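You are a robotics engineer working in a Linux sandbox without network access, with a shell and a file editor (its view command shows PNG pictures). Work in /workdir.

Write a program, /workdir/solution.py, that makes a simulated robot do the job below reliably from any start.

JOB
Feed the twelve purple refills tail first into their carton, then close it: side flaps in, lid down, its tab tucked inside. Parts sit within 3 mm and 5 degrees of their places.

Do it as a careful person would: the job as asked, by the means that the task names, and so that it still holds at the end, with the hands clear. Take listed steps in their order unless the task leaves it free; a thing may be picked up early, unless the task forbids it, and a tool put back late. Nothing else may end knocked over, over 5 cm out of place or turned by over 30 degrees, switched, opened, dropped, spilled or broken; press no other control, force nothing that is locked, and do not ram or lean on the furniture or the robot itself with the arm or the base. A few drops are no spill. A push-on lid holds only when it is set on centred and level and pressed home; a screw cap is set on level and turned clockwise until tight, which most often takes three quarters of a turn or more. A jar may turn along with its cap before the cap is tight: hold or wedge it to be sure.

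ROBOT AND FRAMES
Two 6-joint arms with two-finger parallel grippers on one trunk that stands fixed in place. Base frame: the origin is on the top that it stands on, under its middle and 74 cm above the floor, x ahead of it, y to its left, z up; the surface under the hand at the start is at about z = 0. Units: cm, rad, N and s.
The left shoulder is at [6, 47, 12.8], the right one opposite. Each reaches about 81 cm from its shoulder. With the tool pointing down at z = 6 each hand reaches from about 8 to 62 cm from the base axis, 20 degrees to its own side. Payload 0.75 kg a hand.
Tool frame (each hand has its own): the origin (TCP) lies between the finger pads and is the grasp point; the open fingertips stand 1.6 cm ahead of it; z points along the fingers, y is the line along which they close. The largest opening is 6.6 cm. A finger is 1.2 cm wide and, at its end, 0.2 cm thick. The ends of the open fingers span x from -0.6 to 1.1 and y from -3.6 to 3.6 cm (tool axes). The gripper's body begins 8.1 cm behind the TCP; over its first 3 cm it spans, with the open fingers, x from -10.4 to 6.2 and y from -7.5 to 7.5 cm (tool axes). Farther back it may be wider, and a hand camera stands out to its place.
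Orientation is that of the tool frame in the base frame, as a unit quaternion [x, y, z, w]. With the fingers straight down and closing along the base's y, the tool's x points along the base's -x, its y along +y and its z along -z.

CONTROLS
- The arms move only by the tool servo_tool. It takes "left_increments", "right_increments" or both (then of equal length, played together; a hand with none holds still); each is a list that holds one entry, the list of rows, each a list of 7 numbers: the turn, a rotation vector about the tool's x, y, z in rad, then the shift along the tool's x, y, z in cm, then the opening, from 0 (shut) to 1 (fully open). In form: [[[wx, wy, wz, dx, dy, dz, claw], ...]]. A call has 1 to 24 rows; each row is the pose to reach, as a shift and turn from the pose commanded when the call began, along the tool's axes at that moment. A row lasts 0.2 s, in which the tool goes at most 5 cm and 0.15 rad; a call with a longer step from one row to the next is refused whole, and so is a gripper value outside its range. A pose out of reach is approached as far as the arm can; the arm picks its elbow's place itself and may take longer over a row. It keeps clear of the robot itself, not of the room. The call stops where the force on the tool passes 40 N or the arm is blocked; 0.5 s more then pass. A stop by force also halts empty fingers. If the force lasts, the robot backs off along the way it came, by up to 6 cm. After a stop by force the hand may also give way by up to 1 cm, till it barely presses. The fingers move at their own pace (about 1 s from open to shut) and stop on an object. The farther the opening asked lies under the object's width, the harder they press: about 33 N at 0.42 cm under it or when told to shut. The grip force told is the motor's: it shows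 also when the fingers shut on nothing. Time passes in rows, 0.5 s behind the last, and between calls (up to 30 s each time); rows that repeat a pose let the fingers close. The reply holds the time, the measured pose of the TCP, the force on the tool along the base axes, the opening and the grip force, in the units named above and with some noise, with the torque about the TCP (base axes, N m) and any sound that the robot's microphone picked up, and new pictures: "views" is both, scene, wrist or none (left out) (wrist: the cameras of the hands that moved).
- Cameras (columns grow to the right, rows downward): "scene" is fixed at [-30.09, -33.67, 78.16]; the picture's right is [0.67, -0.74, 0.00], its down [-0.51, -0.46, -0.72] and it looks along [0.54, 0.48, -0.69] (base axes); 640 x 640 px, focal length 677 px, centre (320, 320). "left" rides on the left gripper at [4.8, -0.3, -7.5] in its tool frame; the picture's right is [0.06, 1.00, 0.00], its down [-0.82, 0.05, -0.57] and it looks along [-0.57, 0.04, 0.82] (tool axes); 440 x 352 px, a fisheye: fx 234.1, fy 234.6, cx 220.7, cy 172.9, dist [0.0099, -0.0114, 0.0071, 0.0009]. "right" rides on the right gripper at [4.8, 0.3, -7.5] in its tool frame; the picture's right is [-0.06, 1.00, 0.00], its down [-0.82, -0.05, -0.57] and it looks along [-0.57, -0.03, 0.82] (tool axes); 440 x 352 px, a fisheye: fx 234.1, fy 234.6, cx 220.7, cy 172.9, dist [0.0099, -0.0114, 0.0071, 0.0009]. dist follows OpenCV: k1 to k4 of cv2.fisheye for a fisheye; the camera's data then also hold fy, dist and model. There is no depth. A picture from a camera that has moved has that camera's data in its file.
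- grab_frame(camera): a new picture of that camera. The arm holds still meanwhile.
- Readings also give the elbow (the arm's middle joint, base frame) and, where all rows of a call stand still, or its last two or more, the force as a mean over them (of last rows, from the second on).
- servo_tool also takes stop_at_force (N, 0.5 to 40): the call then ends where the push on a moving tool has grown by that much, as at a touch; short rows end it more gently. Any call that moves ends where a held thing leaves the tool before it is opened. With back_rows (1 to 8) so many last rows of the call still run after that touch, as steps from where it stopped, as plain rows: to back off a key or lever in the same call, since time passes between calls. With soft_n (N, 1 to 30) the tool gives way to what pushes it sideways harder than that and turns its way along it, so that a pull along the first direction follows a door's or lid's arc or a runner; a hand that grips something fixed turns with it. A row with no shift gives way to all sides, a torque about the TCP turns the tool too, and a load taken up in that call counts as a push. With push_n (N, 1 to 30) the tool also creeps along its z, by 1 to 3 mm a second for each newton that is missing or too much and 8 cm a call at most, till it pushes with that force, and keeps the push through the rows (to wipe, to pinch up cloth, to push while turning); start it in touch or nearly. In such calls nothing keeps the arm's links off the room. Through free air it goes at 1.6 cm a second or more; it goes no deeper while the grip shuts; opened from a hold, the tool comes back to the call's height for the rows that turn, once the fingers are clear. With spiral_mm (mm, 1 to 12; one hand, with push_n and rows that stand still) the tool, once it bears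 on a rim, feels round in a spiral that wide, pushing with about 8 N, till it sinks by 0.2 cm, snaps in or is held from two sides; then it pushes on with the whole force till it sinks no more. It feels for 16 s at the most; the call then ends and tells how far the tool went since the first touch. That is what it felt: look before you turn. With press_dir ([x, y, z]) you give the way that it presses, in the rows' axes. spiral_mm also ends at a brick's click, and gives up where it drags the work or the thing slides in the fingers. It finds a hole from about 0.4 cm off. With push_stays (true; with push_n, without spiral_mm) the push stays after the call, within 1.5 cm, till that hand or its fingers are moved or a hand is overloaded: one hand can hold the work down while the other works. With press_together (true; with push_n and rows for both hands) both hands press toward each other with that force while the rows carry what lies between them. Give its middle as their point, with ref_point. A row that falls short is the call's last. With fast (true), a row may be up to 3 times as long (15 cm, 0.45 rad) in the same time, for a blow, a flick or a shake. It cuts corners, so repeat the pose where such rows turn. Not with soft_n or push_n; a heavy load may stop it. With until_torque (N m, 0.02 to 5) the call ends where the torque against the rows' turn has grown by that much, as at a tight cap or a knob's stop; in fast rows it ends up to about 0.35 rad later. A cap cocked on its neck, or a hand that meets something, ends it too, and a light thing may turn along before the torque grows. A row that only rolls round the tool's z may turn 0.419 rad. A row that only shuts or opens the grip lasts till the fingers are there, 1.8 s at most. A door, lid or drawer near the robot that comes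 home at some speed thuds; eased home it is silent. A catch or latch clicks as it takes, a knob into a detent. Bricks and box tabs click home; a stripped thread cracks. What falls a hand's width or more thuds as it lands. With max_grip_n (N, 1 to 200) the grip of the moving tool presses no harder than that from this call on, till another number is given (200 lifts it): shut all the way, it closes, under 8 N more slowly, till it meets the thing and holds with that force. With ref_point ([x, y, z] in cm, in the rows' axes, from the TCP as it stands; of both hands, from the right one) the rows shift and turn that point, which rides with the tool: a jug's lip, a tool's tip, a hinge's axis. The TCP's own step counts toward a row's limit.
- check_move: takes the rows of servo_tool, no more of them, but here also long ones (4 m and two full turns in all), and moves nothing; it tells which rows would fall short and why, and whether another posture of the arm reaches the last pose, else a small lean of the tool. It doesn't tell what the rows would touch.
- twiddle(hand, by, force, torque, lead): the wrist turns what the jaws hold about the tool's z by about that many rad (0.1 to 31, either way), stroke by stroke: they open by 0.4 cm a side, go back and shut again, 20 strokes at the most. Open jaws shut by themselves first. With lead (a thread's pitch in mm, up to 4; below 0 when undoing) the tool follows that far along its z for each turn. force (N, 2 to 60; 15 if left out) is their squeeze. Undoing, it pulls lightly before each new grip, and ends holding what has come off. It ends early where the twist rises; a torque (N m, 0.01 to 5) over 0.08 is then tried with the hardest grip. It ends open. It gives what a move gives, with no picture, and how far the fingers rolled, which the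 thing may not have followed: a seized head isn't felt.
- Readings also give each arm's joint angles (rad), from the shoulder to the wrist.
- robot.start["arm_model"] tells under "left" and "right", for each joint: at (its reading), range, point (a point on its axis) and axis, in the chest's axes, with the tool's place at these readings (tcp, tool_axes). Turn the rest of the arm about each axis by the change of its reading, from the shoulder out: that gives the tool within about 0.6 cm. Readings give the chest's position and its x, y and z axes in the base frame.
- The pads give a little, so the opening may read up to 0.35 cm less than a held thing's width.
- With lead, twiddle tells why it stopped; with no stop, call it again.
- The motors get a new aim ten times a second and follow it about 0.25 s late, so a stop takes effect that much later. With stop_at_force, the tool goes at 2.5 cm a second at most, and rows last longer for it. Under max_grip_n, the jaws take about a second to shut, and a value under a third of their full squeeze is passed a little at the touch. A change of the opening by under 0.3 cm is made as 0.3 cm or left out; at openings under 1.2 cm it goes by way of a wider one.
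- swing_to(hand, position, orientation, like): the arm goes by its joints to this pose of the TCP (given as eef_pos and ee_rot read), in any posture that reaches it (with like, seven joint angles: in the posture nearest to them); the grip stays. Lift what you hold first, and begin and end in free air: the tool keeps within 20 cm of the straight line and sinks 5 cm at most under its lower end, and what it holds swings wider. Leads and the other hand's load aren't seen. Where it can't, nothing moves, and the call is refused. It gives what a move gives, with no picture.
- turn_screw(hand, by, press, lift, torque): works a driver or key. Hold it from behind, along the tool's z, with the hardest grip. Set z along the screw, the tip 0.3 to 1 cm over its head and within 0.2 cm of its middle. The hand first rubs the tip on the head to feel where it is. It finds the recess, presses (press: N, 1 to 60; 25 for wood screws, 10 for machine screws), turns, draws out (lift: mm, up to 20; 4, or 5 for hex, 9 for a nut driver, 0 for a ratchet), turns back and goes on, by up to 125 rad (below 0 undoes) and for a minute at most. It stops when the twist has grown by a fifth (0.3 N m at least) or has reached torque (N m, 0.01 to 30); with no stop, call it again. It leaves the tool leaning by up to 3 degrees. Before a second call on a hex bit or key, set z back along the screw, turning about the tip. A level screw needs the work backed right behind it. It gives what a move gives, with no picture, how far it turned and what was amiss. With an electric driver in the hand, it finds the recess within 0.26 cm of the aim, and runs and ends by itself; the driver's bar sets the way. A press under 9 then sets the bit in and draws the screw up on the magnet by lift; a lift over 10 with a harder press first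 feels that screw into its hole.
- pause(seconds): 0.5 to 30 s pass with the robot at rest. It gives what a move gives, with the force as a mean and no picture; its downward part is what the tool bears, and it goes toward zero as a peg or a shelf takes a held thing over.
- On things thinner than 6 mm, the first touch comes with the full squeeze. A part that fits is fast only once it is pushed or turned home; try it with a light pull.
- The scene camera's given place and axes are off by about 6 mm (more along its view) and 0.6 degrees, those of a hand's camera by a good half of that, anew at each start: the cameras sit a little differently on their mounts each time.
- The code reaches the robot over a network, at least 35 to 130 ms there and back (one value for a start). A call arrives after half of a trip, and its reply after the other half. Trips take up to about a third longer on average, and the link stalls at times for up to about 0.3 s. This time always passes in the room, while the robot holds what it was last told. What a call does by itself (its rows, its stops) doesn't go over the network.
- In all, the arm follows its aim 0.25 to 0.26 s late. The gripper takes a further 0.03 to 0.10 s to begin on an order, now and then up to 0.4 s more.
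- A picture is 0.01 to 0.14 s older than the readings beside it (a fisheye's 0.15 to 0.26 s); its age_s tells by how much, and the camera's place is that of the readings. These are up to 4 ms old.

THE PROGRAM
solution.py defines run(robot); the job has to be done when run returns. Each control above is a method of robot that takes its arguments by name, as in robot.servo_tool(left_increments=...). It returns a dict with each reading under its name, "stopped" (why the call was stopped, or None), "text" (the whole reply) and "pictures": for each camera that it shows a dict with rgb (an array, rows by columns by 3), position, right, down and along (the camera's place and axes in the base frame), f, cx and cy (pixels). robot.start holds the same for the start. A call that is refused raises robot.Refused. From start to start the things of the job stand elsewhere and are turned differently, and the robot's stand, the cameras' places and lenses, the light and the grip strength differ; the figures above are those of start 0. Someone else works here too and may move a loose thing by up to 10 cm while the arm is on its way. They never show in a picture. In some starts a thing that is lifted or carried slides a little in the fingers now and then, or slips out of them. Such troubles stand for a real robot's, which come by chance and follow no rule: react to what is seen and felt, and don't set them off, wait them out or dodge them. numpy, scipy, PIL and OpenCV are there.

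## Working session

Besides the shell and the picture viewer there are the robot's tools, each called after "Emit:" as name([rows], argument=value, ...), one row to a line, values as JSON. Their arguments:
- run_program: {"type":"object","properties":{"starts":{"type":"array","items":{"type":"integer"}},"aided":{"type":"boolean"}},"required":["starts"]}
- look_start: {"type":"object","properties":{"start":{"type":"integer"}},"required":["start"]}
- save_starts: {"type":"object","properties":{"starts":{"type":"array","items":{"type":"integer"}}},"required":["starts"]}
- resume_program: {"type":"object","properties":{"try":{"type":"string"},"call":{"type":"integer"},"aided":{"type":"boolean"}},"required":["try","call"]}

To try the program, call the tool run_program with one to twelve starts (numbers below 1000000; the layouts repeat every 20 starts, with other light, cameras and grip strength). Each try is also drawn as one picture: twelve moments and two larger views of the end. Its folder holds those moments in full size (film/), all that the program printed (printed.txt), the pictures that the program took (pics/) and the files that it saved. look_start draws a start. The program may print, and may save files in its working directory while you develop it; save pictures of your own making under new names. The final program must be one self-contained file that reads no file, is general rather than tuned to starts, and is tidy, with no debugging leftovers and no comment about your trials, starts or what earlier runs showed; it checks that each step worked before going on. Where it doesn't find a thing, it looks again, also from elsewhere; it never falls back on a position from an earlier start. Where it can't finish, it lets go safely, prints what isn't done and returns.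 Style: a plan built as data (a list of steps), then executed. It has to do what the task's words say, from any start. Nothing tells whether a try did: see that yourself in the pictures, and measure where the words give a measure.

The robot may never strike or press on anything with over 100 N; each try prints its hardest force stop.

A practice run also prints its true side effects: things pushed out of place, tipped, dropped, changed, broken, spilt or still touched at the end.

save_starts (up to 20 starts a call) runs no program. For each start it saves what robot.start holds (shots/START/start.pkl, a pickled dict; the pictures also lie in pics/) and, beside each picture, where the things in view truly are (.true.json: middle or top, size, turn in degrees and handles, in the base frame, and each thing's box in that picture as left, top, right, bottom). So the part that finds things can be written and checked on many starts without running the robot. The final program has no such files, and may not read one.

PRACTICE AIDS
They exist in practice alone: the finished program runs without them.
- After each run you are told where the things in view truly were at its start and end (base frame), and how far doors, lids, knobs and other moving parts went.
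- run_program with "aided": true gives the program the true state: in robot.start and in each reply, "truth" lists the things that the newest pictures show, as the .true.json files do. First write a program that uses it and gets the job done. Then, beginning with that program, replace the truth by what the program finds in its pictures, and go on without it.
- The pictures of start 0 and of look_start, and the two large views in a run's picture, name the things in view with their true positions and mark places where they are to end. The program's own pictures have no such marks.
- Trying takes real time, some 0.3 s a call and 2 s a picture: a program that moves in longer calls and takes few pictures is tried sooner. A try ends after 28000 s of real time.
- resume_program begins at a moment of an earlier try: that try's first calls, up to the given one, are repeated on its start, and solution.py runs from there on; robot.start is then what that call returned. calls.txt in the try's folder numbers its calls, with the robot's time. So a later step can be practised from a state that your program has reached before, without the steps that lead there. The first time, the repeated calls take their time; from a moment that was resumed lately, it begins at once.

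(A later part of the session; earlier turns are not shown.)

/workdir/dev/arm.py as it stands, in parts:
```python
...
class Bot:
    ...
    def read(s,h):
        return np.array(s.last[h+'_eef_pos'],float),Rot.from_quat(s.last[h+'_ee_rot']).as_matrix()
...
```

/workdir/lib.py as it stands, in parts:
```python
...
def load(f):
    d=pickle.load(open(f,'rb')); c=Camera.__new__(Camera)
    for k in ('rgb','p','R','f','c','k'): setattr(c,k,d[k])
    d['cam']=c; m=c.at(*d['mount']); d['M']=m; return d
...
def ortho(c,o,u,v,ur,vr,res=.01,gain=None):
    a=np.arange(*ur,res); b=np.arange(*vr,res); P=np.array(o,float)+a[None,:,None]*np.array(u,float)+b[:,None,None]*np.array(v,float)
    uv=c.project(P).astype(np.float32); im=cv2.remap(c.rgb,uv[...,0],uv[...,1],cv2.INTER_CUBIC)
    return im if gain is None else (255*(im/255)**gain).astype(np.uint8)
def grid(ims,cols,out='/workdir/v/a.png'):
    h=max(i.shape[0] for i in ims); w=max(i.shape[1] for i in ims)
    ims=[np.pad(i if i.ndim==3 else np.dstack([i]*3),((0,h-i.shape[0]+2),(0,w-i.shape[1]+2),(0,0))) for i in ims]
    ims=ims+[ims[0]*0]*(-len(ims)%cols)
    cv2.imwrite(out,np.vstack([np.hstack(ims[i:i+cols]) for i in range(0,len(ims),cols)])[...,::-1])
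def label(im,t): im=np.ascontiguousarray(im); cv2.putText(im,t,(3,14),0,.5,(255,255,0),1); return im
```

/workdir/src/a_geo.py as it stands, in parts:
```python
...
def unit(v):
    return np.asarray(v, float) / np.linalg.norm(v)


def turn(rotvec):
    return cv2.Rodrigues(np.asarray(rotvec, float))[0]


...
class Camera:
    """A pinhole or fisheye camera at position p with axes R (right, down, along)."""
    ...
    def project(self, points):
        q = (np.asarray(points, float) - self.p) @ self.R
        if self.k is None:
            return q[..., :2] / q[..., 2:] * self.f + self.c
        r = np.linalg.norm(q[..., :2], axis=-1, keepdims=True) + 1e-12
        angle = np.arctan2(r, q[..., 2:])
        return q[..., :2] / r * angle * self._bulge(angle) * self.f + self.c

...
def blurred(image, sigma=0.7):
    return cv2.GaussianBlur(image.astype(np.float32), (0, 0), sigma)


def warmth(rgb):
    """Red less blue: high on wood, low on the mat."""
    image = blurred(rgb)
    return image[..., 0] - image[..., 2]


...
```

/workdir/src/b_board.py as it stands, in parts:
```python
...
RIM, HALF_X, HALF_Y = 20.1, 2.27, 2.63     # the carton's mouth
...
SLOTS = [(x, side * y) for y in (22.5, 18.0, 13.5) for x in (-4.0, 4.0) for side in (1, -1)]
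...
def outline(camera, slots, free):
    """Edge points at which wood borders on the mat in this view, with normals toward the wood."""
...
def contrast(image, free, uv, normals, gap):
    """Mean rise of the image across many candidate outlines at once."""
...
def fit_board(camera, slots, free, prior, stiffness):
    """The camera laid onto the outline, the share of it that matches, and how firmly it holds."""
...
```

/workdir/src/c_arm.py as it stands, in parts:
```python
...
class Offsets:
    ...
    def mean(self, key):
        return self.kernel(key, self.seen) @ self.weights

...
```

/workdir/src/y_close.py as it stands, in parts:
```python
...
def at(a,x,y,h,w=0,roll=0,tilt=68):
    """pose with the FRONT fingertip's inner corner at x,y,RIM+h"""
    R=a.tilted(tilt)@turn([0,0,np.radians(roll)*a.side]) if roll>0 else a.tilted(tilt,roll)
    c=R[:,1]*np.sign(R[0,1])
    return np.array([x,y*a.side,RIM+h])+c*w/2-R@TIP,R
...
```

View /workdir/v/b.png

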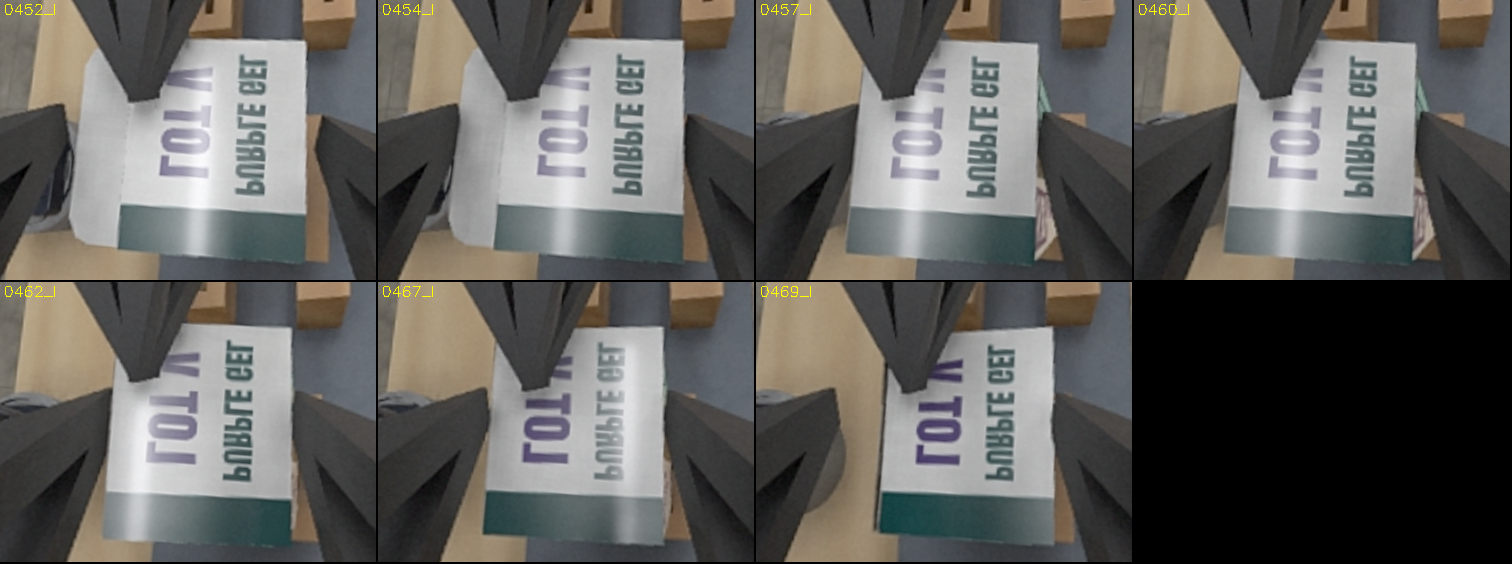

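View /workdir/v/a.png

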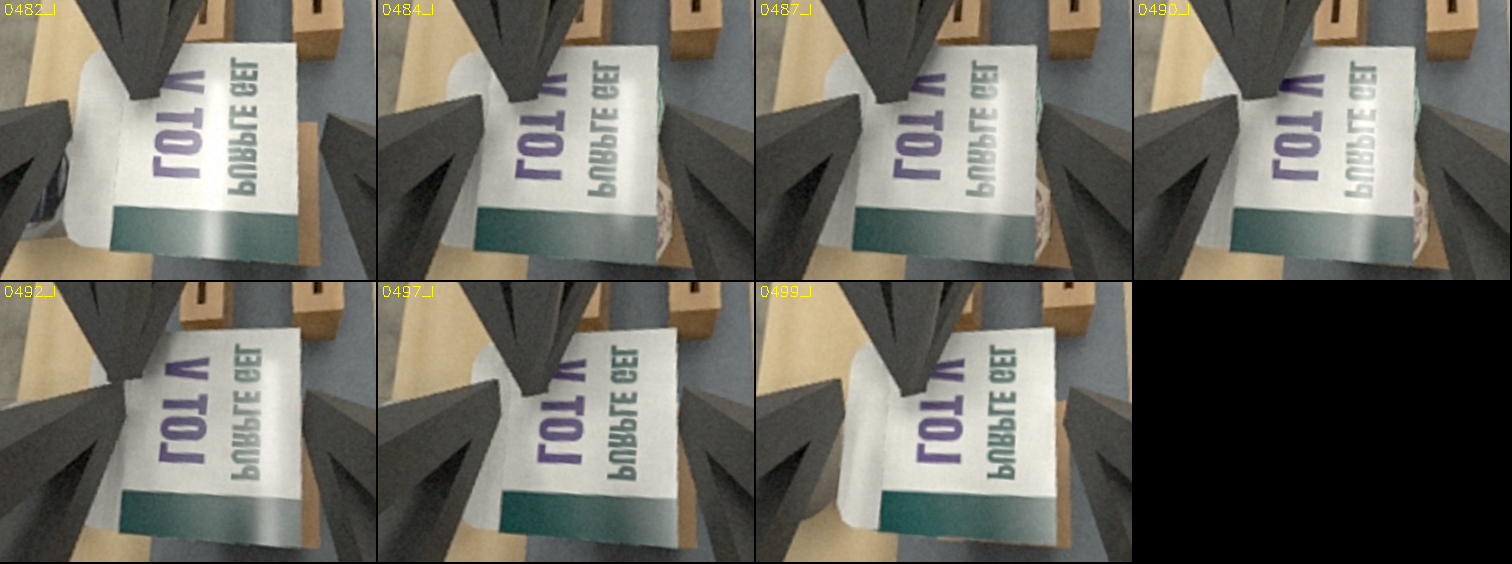

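```bash
cd /workdir; cat lib.py; ls runs/039_start9 | head -80 | tr '\n' ' '; cat runs/039_start9/printed.txt; cat runs/039_start6/printed.txt
```

```text
import pickle,glob,json,time,sys
for f in ('a_geo','b_board','c_arm'): exec(open(f'/workdir/src/{f}.py').read())
np.set_printoptions(precision=2,suppress=True,linewidth=170)
def load(f):
    d=pickle.load(open(f,'rb')); c=Camera.__new__(Camera)
    for k in ('rgb','p','R','f','c','k'): setattr(c,k,d[k])
    d['cam']=c; m=c.at(*d['mount']); d['M']=m; return d
def pic(f):
    j=json.load(open(f[:-4]+'.json')); j['rgb']=cv2.imread(f)[...,::-1].copy(); return Camera(j)
def ortho(c,o,u,v,ur,vr,res=.01,gain=None):
    a=np.arange(*ur,res); b=np.arange(*vr,res); P=np.array(o,float)+a[None,:,None]*np.array(u,float)+b[:,None,None]*np.array(v,float)
    uv=c.project(P).astype(np.float32); im=cv2.remap(c.rgb,uv[...,0],uv[...,1],cv2.INTER_CUBIC)
    return im if gain is None else (255*(im/255)**gain).astype(np.uint8)
def grid(ims,cols,out='/workdir/v/a.png'):
    h=max(i.shape[0] for i in ims); w=max(i.shape[1] for i in ims)
    ims=[np.pad(i if i.ndim==3 else np.dstack([i]*3),((0,h-i.shape[0]+2),(0,w-i.shape[1]+2),(0,0))) for i in ims]
    ims=ims+[ims[0]*0]*(-len(ims)%cols)
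    cv2.imwrite(out,np.vstack([np.hstack(ims[i:i+cols]) for i in range(0,len(ims),cols)])[...,::-1])
def label(im,t): im=np.ascontiguousarray(im); cv2.putText(im,t,(3,14),0,.5,(255,255,0),1); return im
0059_l_must.pkl 0097_r_must.pkl 0137_r_must.pkl 0166_l_must.pkl 0195_l_must.pkl 0222_r_must.pkl 0248_r_must.pkl 0279_l_must.pkl 0315_l_must.pkl 0343_r_must.pkl 0380_r_must.pkl 0411_l_must.pkl 0482_l_obs.pkl 0484_l_obs.pkl 0487_l_obs.pkl 0490_l_obs.pkl 0492_l_obs.pkl 0497_l_obs.pkl 0499_l_obs.pkl 0508_l_top.pkl 0511_l_top.pkl calls.txt close.txt film film.png held_00_lift.pkl held_00_over.pkl held_01_lift.pkl held_01_over.pkl held_02_lift.pkl held_02_over.pkl held_03_lift.pkl held_03_over.pkl held_04_lift.pkl held_04_over.pkl held_05_lift.pkl held_05_over.pkl held_06_lift.pkl held_06_over.pkl held_07_lift.pkl held_07_over.pkl held_08_lift.pkl held_08_over.pkl held_09_lift.pkl held_09_over.pkl held_10_lift.pkl held_10_over.pkl held_11_lift.pkl held_11_over.pkl locate.txt log.txt pics printed.txt solution.py state_413.txt state_468.txt [413] (1.8 -1.3|88) (1.1 -1.3|87) (0.5 -1.3|87) (-0.2 -1.3|87) (-0.9 -1.3|87) (-1.5 -1.2|86) (1.6 1.2|88) (1.1 1.2|88) (0.4 1.2|87) (-0.1 1.2|87) (-0.7 1.1|87) (-1.3 1.2|86)
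[513]   end {'carton': ([0.1, 0.0, 10.7], -90.0, 0), 'hinge': [2.1, 0.0, 20.1], 'left flap': 9.3, 'lid': 38.7, 'right flap': 9.3, 'tuck tab': 12.7} 
[112] REACH arm can: row 11 (row 11: the arm would meet the robot's body; short by 1.0 cm and 0.0 rad)
[405] (1.8 -1.2|88) (1.0 -1.2|87) (0.4 -1.2|87) (-0.3 -1.1|87) (-0.9 -1.2|87) (-1.9 -1.3|90) (1.6 1.0|88) (1.1 1.3|88) (0.3 1.3|87) (-0.3 1.3|87) (-0.9 1.2|87) (-1.6 1.2|87)
[501]   end {'carton': ([-0.1, 0.1, 10.7], -90.0, 0), 'hinge': [2.0, 0.1, 20.1], 'left flap': 1.4, 'lid': 0.0, 'right flap': 1.4, 'tuck tab': 83.0} 
```

```bash
cd /workdir; cat > t27.py <<'E'
exec(open('/workdir/lib.py').read())
ims=[]
for s in (2,6,4,9,12,15):
  for f in sorted(glob.glob(f'runs/039_start{s}/*_top.pkl')):
    d=load(f); c=d['cam']
    im=ortho(c,[0,0,RIM],[1,0,0],[0,1,0],(-4.5,4.5),(-4.5,4.5),.025,.7); im=np.ascontiguousarray(im)
    for x in (-2.27,2.27):
        for y in (-2.62,2.62): cv2.circle(im,(int((x+4.5)/.025),int((y+4.5)/.025)),2,(255,0,0),-1)
    ims.append(label(im,f'{s} {c.p.round(1)}'))
grid(ims,4)
E
python3 t27.py
```

```text
(no output)
```

View /workdir/v/a.png

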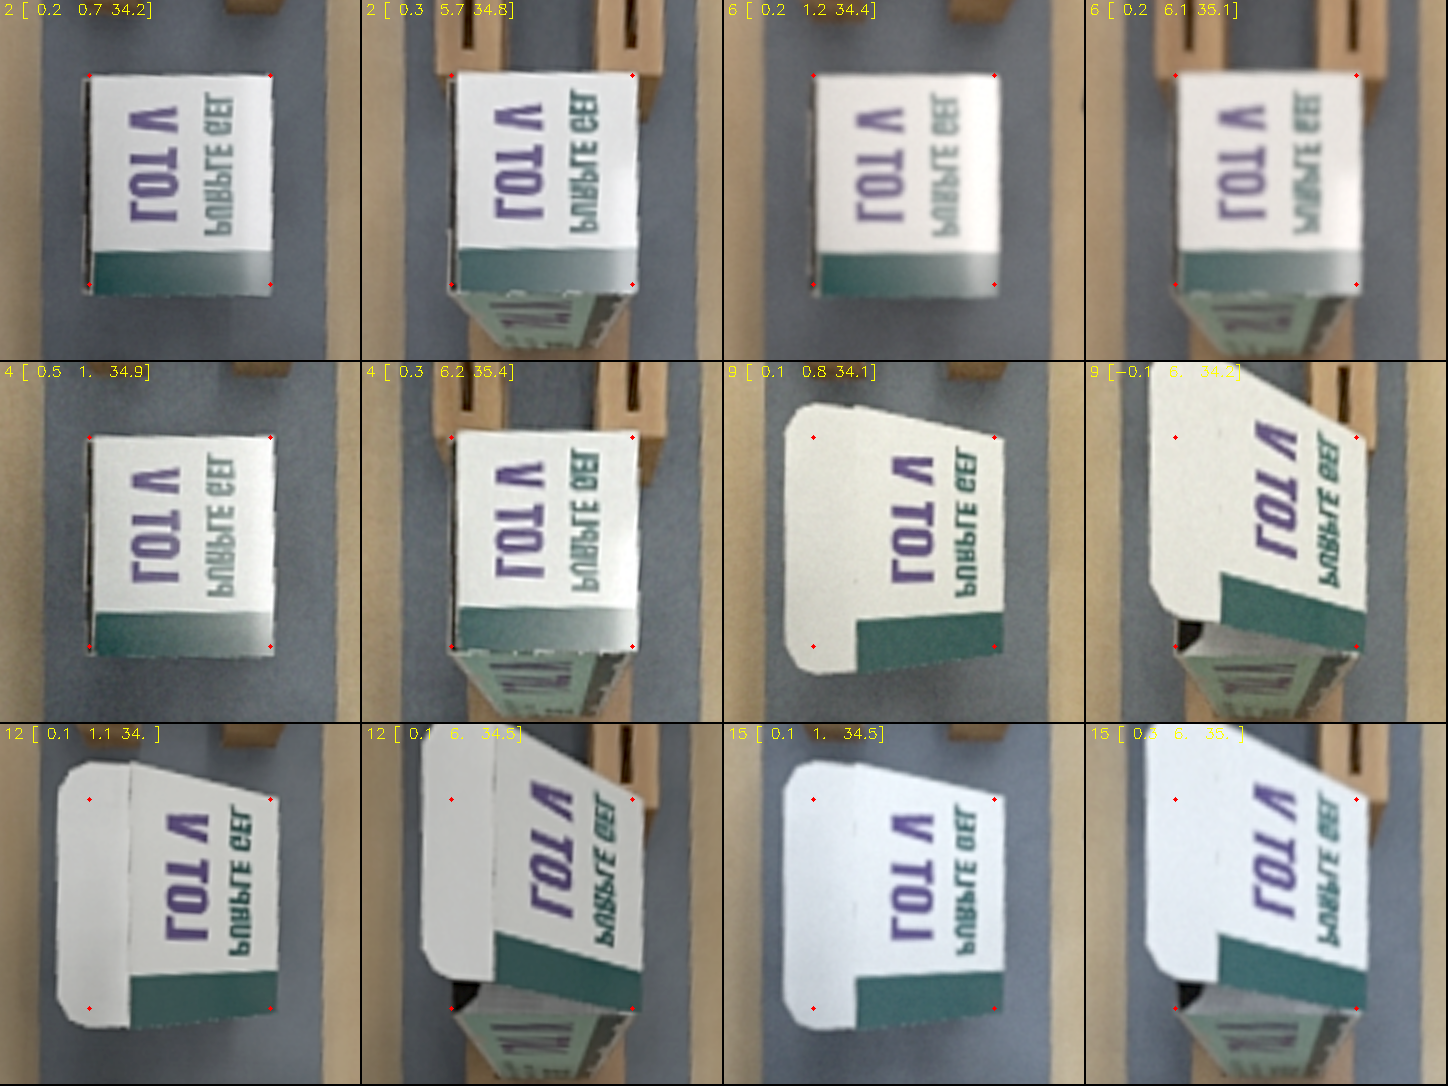

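```bash
cd /workdir; cat > t28.py <<'E'
exec(open('/workdir/lib.py').read())
ims=[]
for f in sorted(glob.glob(f'runs/039_start6/*_must.pkl')):
    d=load(f); c=d['cam']
    im=ortho(c,[0,0,19.5],[1,0,0],[0,1,0],(-3.2,3.2),(-4,4),.028,.6)
    ims.append(label(im,f'{c.p.round(1)}'))
grid(ims,6)
ims=[]
for s in (2,6,9,12):
  for n in ('00_lift','01_lift','00_over','01_over','10_over','11_over'):
    d=pickle.load(open(f'runs/039_start{s}/held_{n}.pkl','rb')); c=Camera(d['pic']); c=c.at(c.p-d['O'],c.R)
    m=c.project((d['f']+d['h'])/2).astype(int); im=c.rgb.copy()
    for q in (d['f'],d['h']): cv2.circle(im,tuple(c.project(q).astype(int).tolist()),1,(255,0,0),-1)
    im=np.pad(im,((200,200),(200,200),(0,0)))[m[1]+200-110:m[1]+200+110,m[0]+200-90:m[0]+200+90]
    ims.append(label(cv2.resize(im,None,fx=1.25,fy=1.25),f'{s} {n}'))
grid(ims,6,'v/b.png')
E
python3 t28.py
```

```text
(no output)
```

View /workdir/v/a.png

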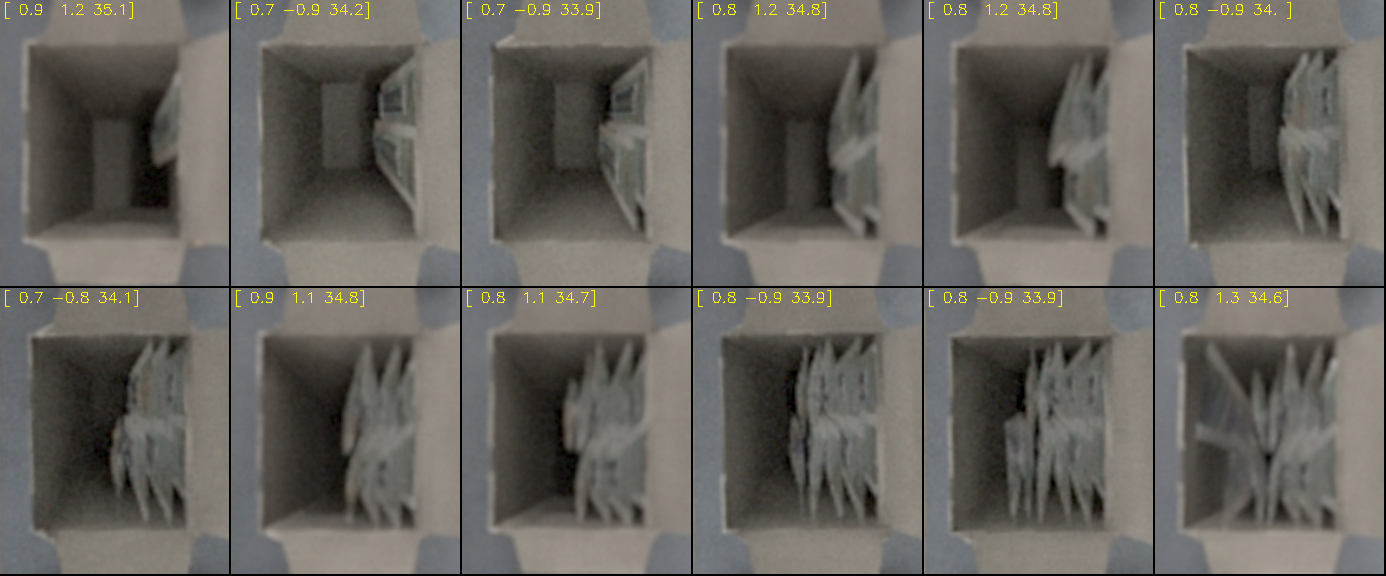

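View /workdir/v/b.png

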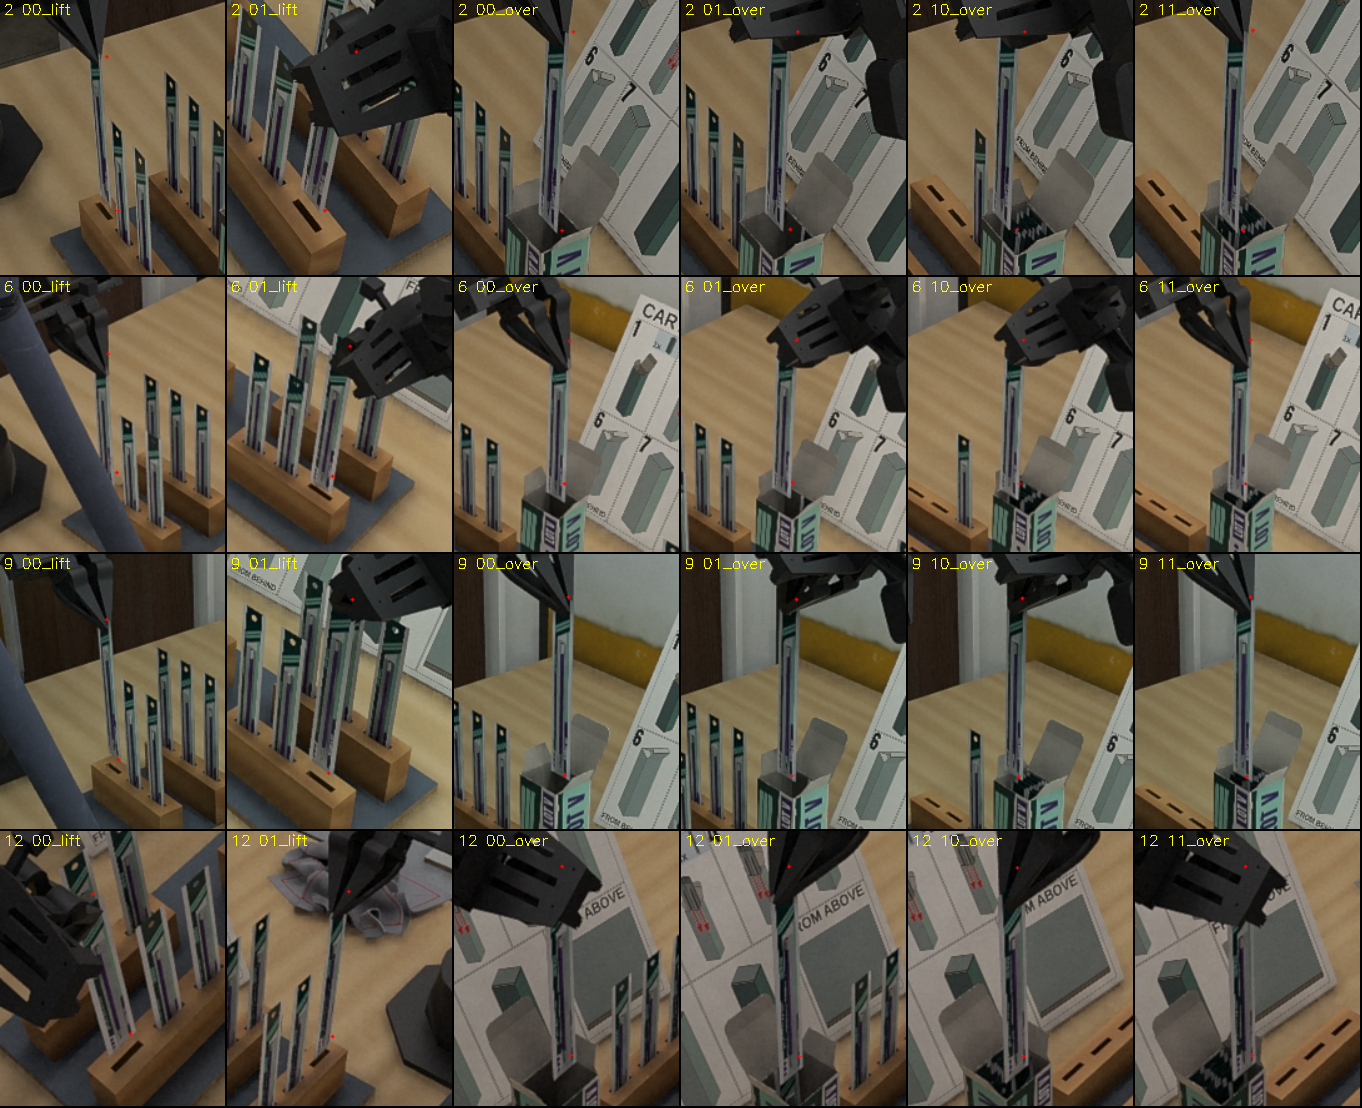

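```bash
cd /workdir; cat > t29.py <<'E'
exec(open('/workdir/lib.py').read())
def find_view(picture, slots):
    camera = Camera(picture)
    free = np.ones(camera.rgb.shape[:2], np.float32)
    image = blurred(warmth(camera.rgb), 2.5)
    middle = np.array([24.0, 0, 0])
    shifts = np.array([(x, y, 0) for x in np.arange(-16, 16.1) for y in np.arange(-20, 20.1)])
    best = []
    for yaw in np.radians(np.arange(-30, 31, 3)):
        R = turn([0, 0, yaw])
        view = camera.at(R.T @ (camera.p - middle), R.T @ camera.R)
        points, _, n = (a[::2] for a in outline(view, slots, free))
        if len(points) > 20:
            score = contrast(image, free, view.project(points + (shifts @ R)[:, None]), n, 4)
            best.append((score.max(), middle + shifts[score.argmax()], R))
    for _, origin, R in sorted(best, key=lambda b: -b[0])[:3]:
        view = camera.at(R.T @ (camera.p - origin), R.T @ camera.R)
        view, match, _ = fit_board(view, slots, free, view, np.diag([0.1] * 3 + [30.0] * 3))
        if match > 0.45: return view,match
    return None,0
def hang(view, f, h):
    image=blurred(view.rgb,.6)
    up=unit(h-f); ang=np.radians(np.arange(-12,12.01,.25)); a=np.arange(-2.2,2.21,.1); b=np.arange(5,17,.15)
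    out=[]
    for t in ang:
        Q=turn([t,0,0]); u=Q@up; v=np.cross(u,[1,0,0])
        P=h-b[:,None,None]*u+a[None,:,None]*v
        uv=view.project(P).astype(np.float32); im=cv2.remap(image,uv[...,0],uv[...,1],cv2.INTER_LINEAR)
        out.append((np.diff(im,axis=1).mean(0)**2).sum())
    out=np.array(out); return np.degrees(ang[out.argmax()]),out.max()/np.median(out),np.sqrt(out.max())
for s in (2,4,6,9,12,15):
  v0=None; res=[]; vs=[]
  for i in range(12):
    d=pickle.load(open(f'runs/039_start{s}/held_{i:02d}_over.pkl','rb'))
    t=time.time(); v,m=find_view(d['pic'],SLOTS[i+1:]); t=time.time()-t
    if v0 is None: v0=v
    if v is not None: vs.append('%.2f/%.2f'%(m,np.linalg.norm(((v.R.T@(np.array([[0,22,6],[0,-22,6]])-v.p).T)-(v0.R.T@(np.array([[0,22,6],[0,-22,6]])-v0.p).T)),axis=0).max()))
    else: vs.append('-')
    w=Camera(d['pic']).at(v0.p,v0.R)
    e=np.array(d['T']['centre'])-d['O']-(d['f']+d['h'])/2
    res.append('%.1f(%.1f) %.1f'%(hang(w,d['f'],d['h'])[0],np.degrees(e[1]/9),hang(w,d['f'],d['h'])[1]))
  print(s,'%.1fs'%t,' '.join(vs)); print('  ',' | '.join(res))
E
python3 t29.py; grep over runs/039_start*/log.txt | awk '{print $(NF-3)}' | sort | uniq -c | tr '\n' ' '; grep -m3 over runs/039_start2/log.txt
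```

```text
2 0.6s 1.00/0.00 0.97/0.01 0.97/0.01 1.00/0.01 1.00/0.05 0.97/0.01 0.97/0.02 1.00/0.03 1.00/0.04 0.98/0.02 0.98/0.02 1.00/0.04
   0.8(-0.2) 9.2 | 1.0(0.0) 9.7 | 1.5(1.1) 9.2 | 0.2(-0.6) 9.6 | 0.2(-0.7) 10.0 | 1.0(0.5) 8.4 | 1.5(1.1) 8.0 | 0.5(-0.4) 10.0 | 0.2(-0.5) 9.6 | 1.2(0.5) 7.9 | 2.0(0.9) 7.3 | 0.5(0.4) 8.2
4 0.5s 0.87/0.00 0.87/0.04 0.85/0.04 0.86/0.04 0.85/0.03 0.86/0.04 0.85/0.03 0.85/0.02 0.87/0.06 0.88/0.03 0.87/0.04 0.87/0.04
   -0.8(-0.6) 6.9 | -0.5(1.1) 6.4 | 0.0(0.6) 5.0 | -0.2(-0.4) 4.4 | -1.2(-0.4) 5.6 | 0.0(0.9) 5.6 | -0.5(0.5) 5.8 | -0.8(-1.0) 5.8 | -0.2(-0.4) 4.6 | 0.2(0.9) 6.7 | 0.0(0.5) 6.0 | -1.0(-0.5) 5.1
6 0.5s 0.86/0.00 0.87/0.01 0.87/0.02 0.88/0.02 0.88/0.02 0.88/0.07 0.88/0.05 0.88/0.07 0.88/0.06 0.90/0.01 0.89/0.02 0.89/0.03
   -0.2(-0.7) 9.0 | 1.2(1.5) 8.5 | 1.0(1.2) 8.4 | -0.2(-0.6) 7.9 | -1.0(-1.3) 8.6 | 0.8(0.6) 7.5 | 1.0(0.6) 9.0 | -0.2(-1.0) 8.5 | -1.5(-0.8) 11.6 | 1.2(0.3) 10.3 | 1.2(-0.1) 7.8 | -0.2(-0.6) 8.3
9 0.5s 0.91/0.00 0.92/0.03 0.92/0.04 0.92/0.03 0.91/0.03 0.92/0.03 0.92/0.04 0.92/0.02 0.91/0.03 0.92/0.03 0.93/0.05 0.92/0.04
   0.2(-1.4) 10.0 | 0.8(0.1) 6.9 | 1.0(0.7) 6.5 | 0.8(-0.6) 7.0 | 0.2(-1.2) 6.7 | 1.0(0.3) 7.3 | 1.0(0.5) 7.0 | -0.5(-1.1) 9.9 | 0.8(-0.3) 7.7 | 1.8(0.9) 7.8 | 0.8(-0.2) 7.6 | 0.2(-0.7) 7.5
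12 0.6s 1.00/0.00 0.99/0.03 1.00/0.00 0.99/0.02 1.00/0.01 1.00/0.02 1.00/0.02 1.00/0.01 0.99/0.01 1.00/0.05 1.00/0.04 1.00/0.04
   -0.8(-0.1) 5.1 | 0.5(1.4) 6.1 | -0.5(0.7) 5.9 | -0.8(-0.3) 5.6 | -0.8(-0.2) 6.1 | -0.2(0.5) 5.8 | -0.2(0.3) 5.7 | -1.0(-0.6) 5.4 | -0.5(-0.3) 5.2 | -0.2(0.5) 5.7 | -0.2(0.8) 5.8 | -0.2(0.3) 5.4
15 0.5s 1.00/0.00 1.00/0.01 1.00/0.01 1.00/0.00 1.00/0.01 1.00/0.04 1.00/0.04 1.00/0.03 1.00/0.03 1.00/0.05 1.00/0.05 1.00/0.05
   -0.2(-0.9) 7.1 | 1.2(1.4) 6.3 | 0.8(1.2) 6.1 | -0.2(-1.3) 7.2 | -0.5(-1.0) 7.5 | 1.0(1.2) 6.4 | 1.0(0.5) 6.5 | 0.0(-0.8) 7.7 | 0.0(-0.2) 6.1 | 1.0(0.3) 5.5 | 0.8(0.1) 5.7 | 0.0(-0.6) 6.5
      3 0.05       1 0.06      16 0.07       5 0.08      10 0.09       6 0.1      28 0.11       2 0.12       1 0.14 0 over [-0.41 -0.6  20.97] [-0.29 -0.55] t-p [-0.05 -0.03 -0.07] 0.07 yaw -0.0 90
1 over [-0.15  0.61 20.85] [-0.26  0.59] t-p [-0.09  0.   -0.15] 0.11 yaw -0.0 90
2 over [-0.3   0.53 20.98] [-0.29  0.52] t-p [-0.11  0.17 -0.18] 0.07 yaw 0.4 90
```

```bash
cd /workdir; sed -n 106,116p runs/039_start6/calls.txt | cut -c1-260; grep -h reach runs/039_start*/extra.txt | cut -c1-300; cat runs/039_start*/extra.txt | sed 's/^[0-9]* //; s/[0-9.]\+/N/g' | cut -c1-150 | sort | uniq -c | sort -rn | head; grep -h -c . runs/039_start*/calls.txt; tail -n1 runs/039_start6/calls.txt | cut -c1-200; sed -n 100,116p <(grep -v xx runs/039_start6/locate.txt) | cut -c1-120; grep -n "^\[1[01]" runs/039_start6/locate.txt | cut -c1-120
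```

```text
106 131.4 s servo_tool
107 131.5 s grab_frame
108 133.6 s servo_tool
109 135.6 s servo_tool
110 135.7 s grab_frame
111 137.7 s servo_tool
112 140.5 s servo_tool
113 142.2 s servo_tool
114 142.3 s grab_frame
115 143.4 s servo_tool
116 144.4 s servo_tool
112 ["right hand out of reach, approached as far as the arm can: row 11 (row 11: the arm would meet the robot's body; short by 1.0 cm and 0.0 rad)"]
      3 ['stopped in row N (left hand): the held thing left the tool; the commanded pose is now the measured one']
      1 ["right hand out of reach, approached as far as the arm can: row N (row N: the arm would meet the robot's body; short by N cm and N rad)"]
535
489
483
490
501
513
501 601.3 s grab_frame
3:[10] r begin  [ -1.37 -20.3   28.68] jump [-1.67 -0.34 -0.66] [-2.2 -3.2  1.9] m 1.0
18:[101] r must  [ 0.57  0.08 26.1 ] jump [-0.02 -0.01 -0.04] [-0.  -0.1  0.1] m 0.94
19:[104] r must  [  3.94 -23.47  22.76] jump [-0.11 -0.02 -0.06] [-0.3  0.3 -0.1] m 0.99
20:[107] r must  [  3.97 -23.07  19.13] jump [-0.05  0.04  0.09] [0.  0.3 0.2] m 0.95
21:[114] r must  [-0.24  0.02 39.11] jump [-0.01 -0.01  0.03] [0.1 0.  0. ] m 0.96
```

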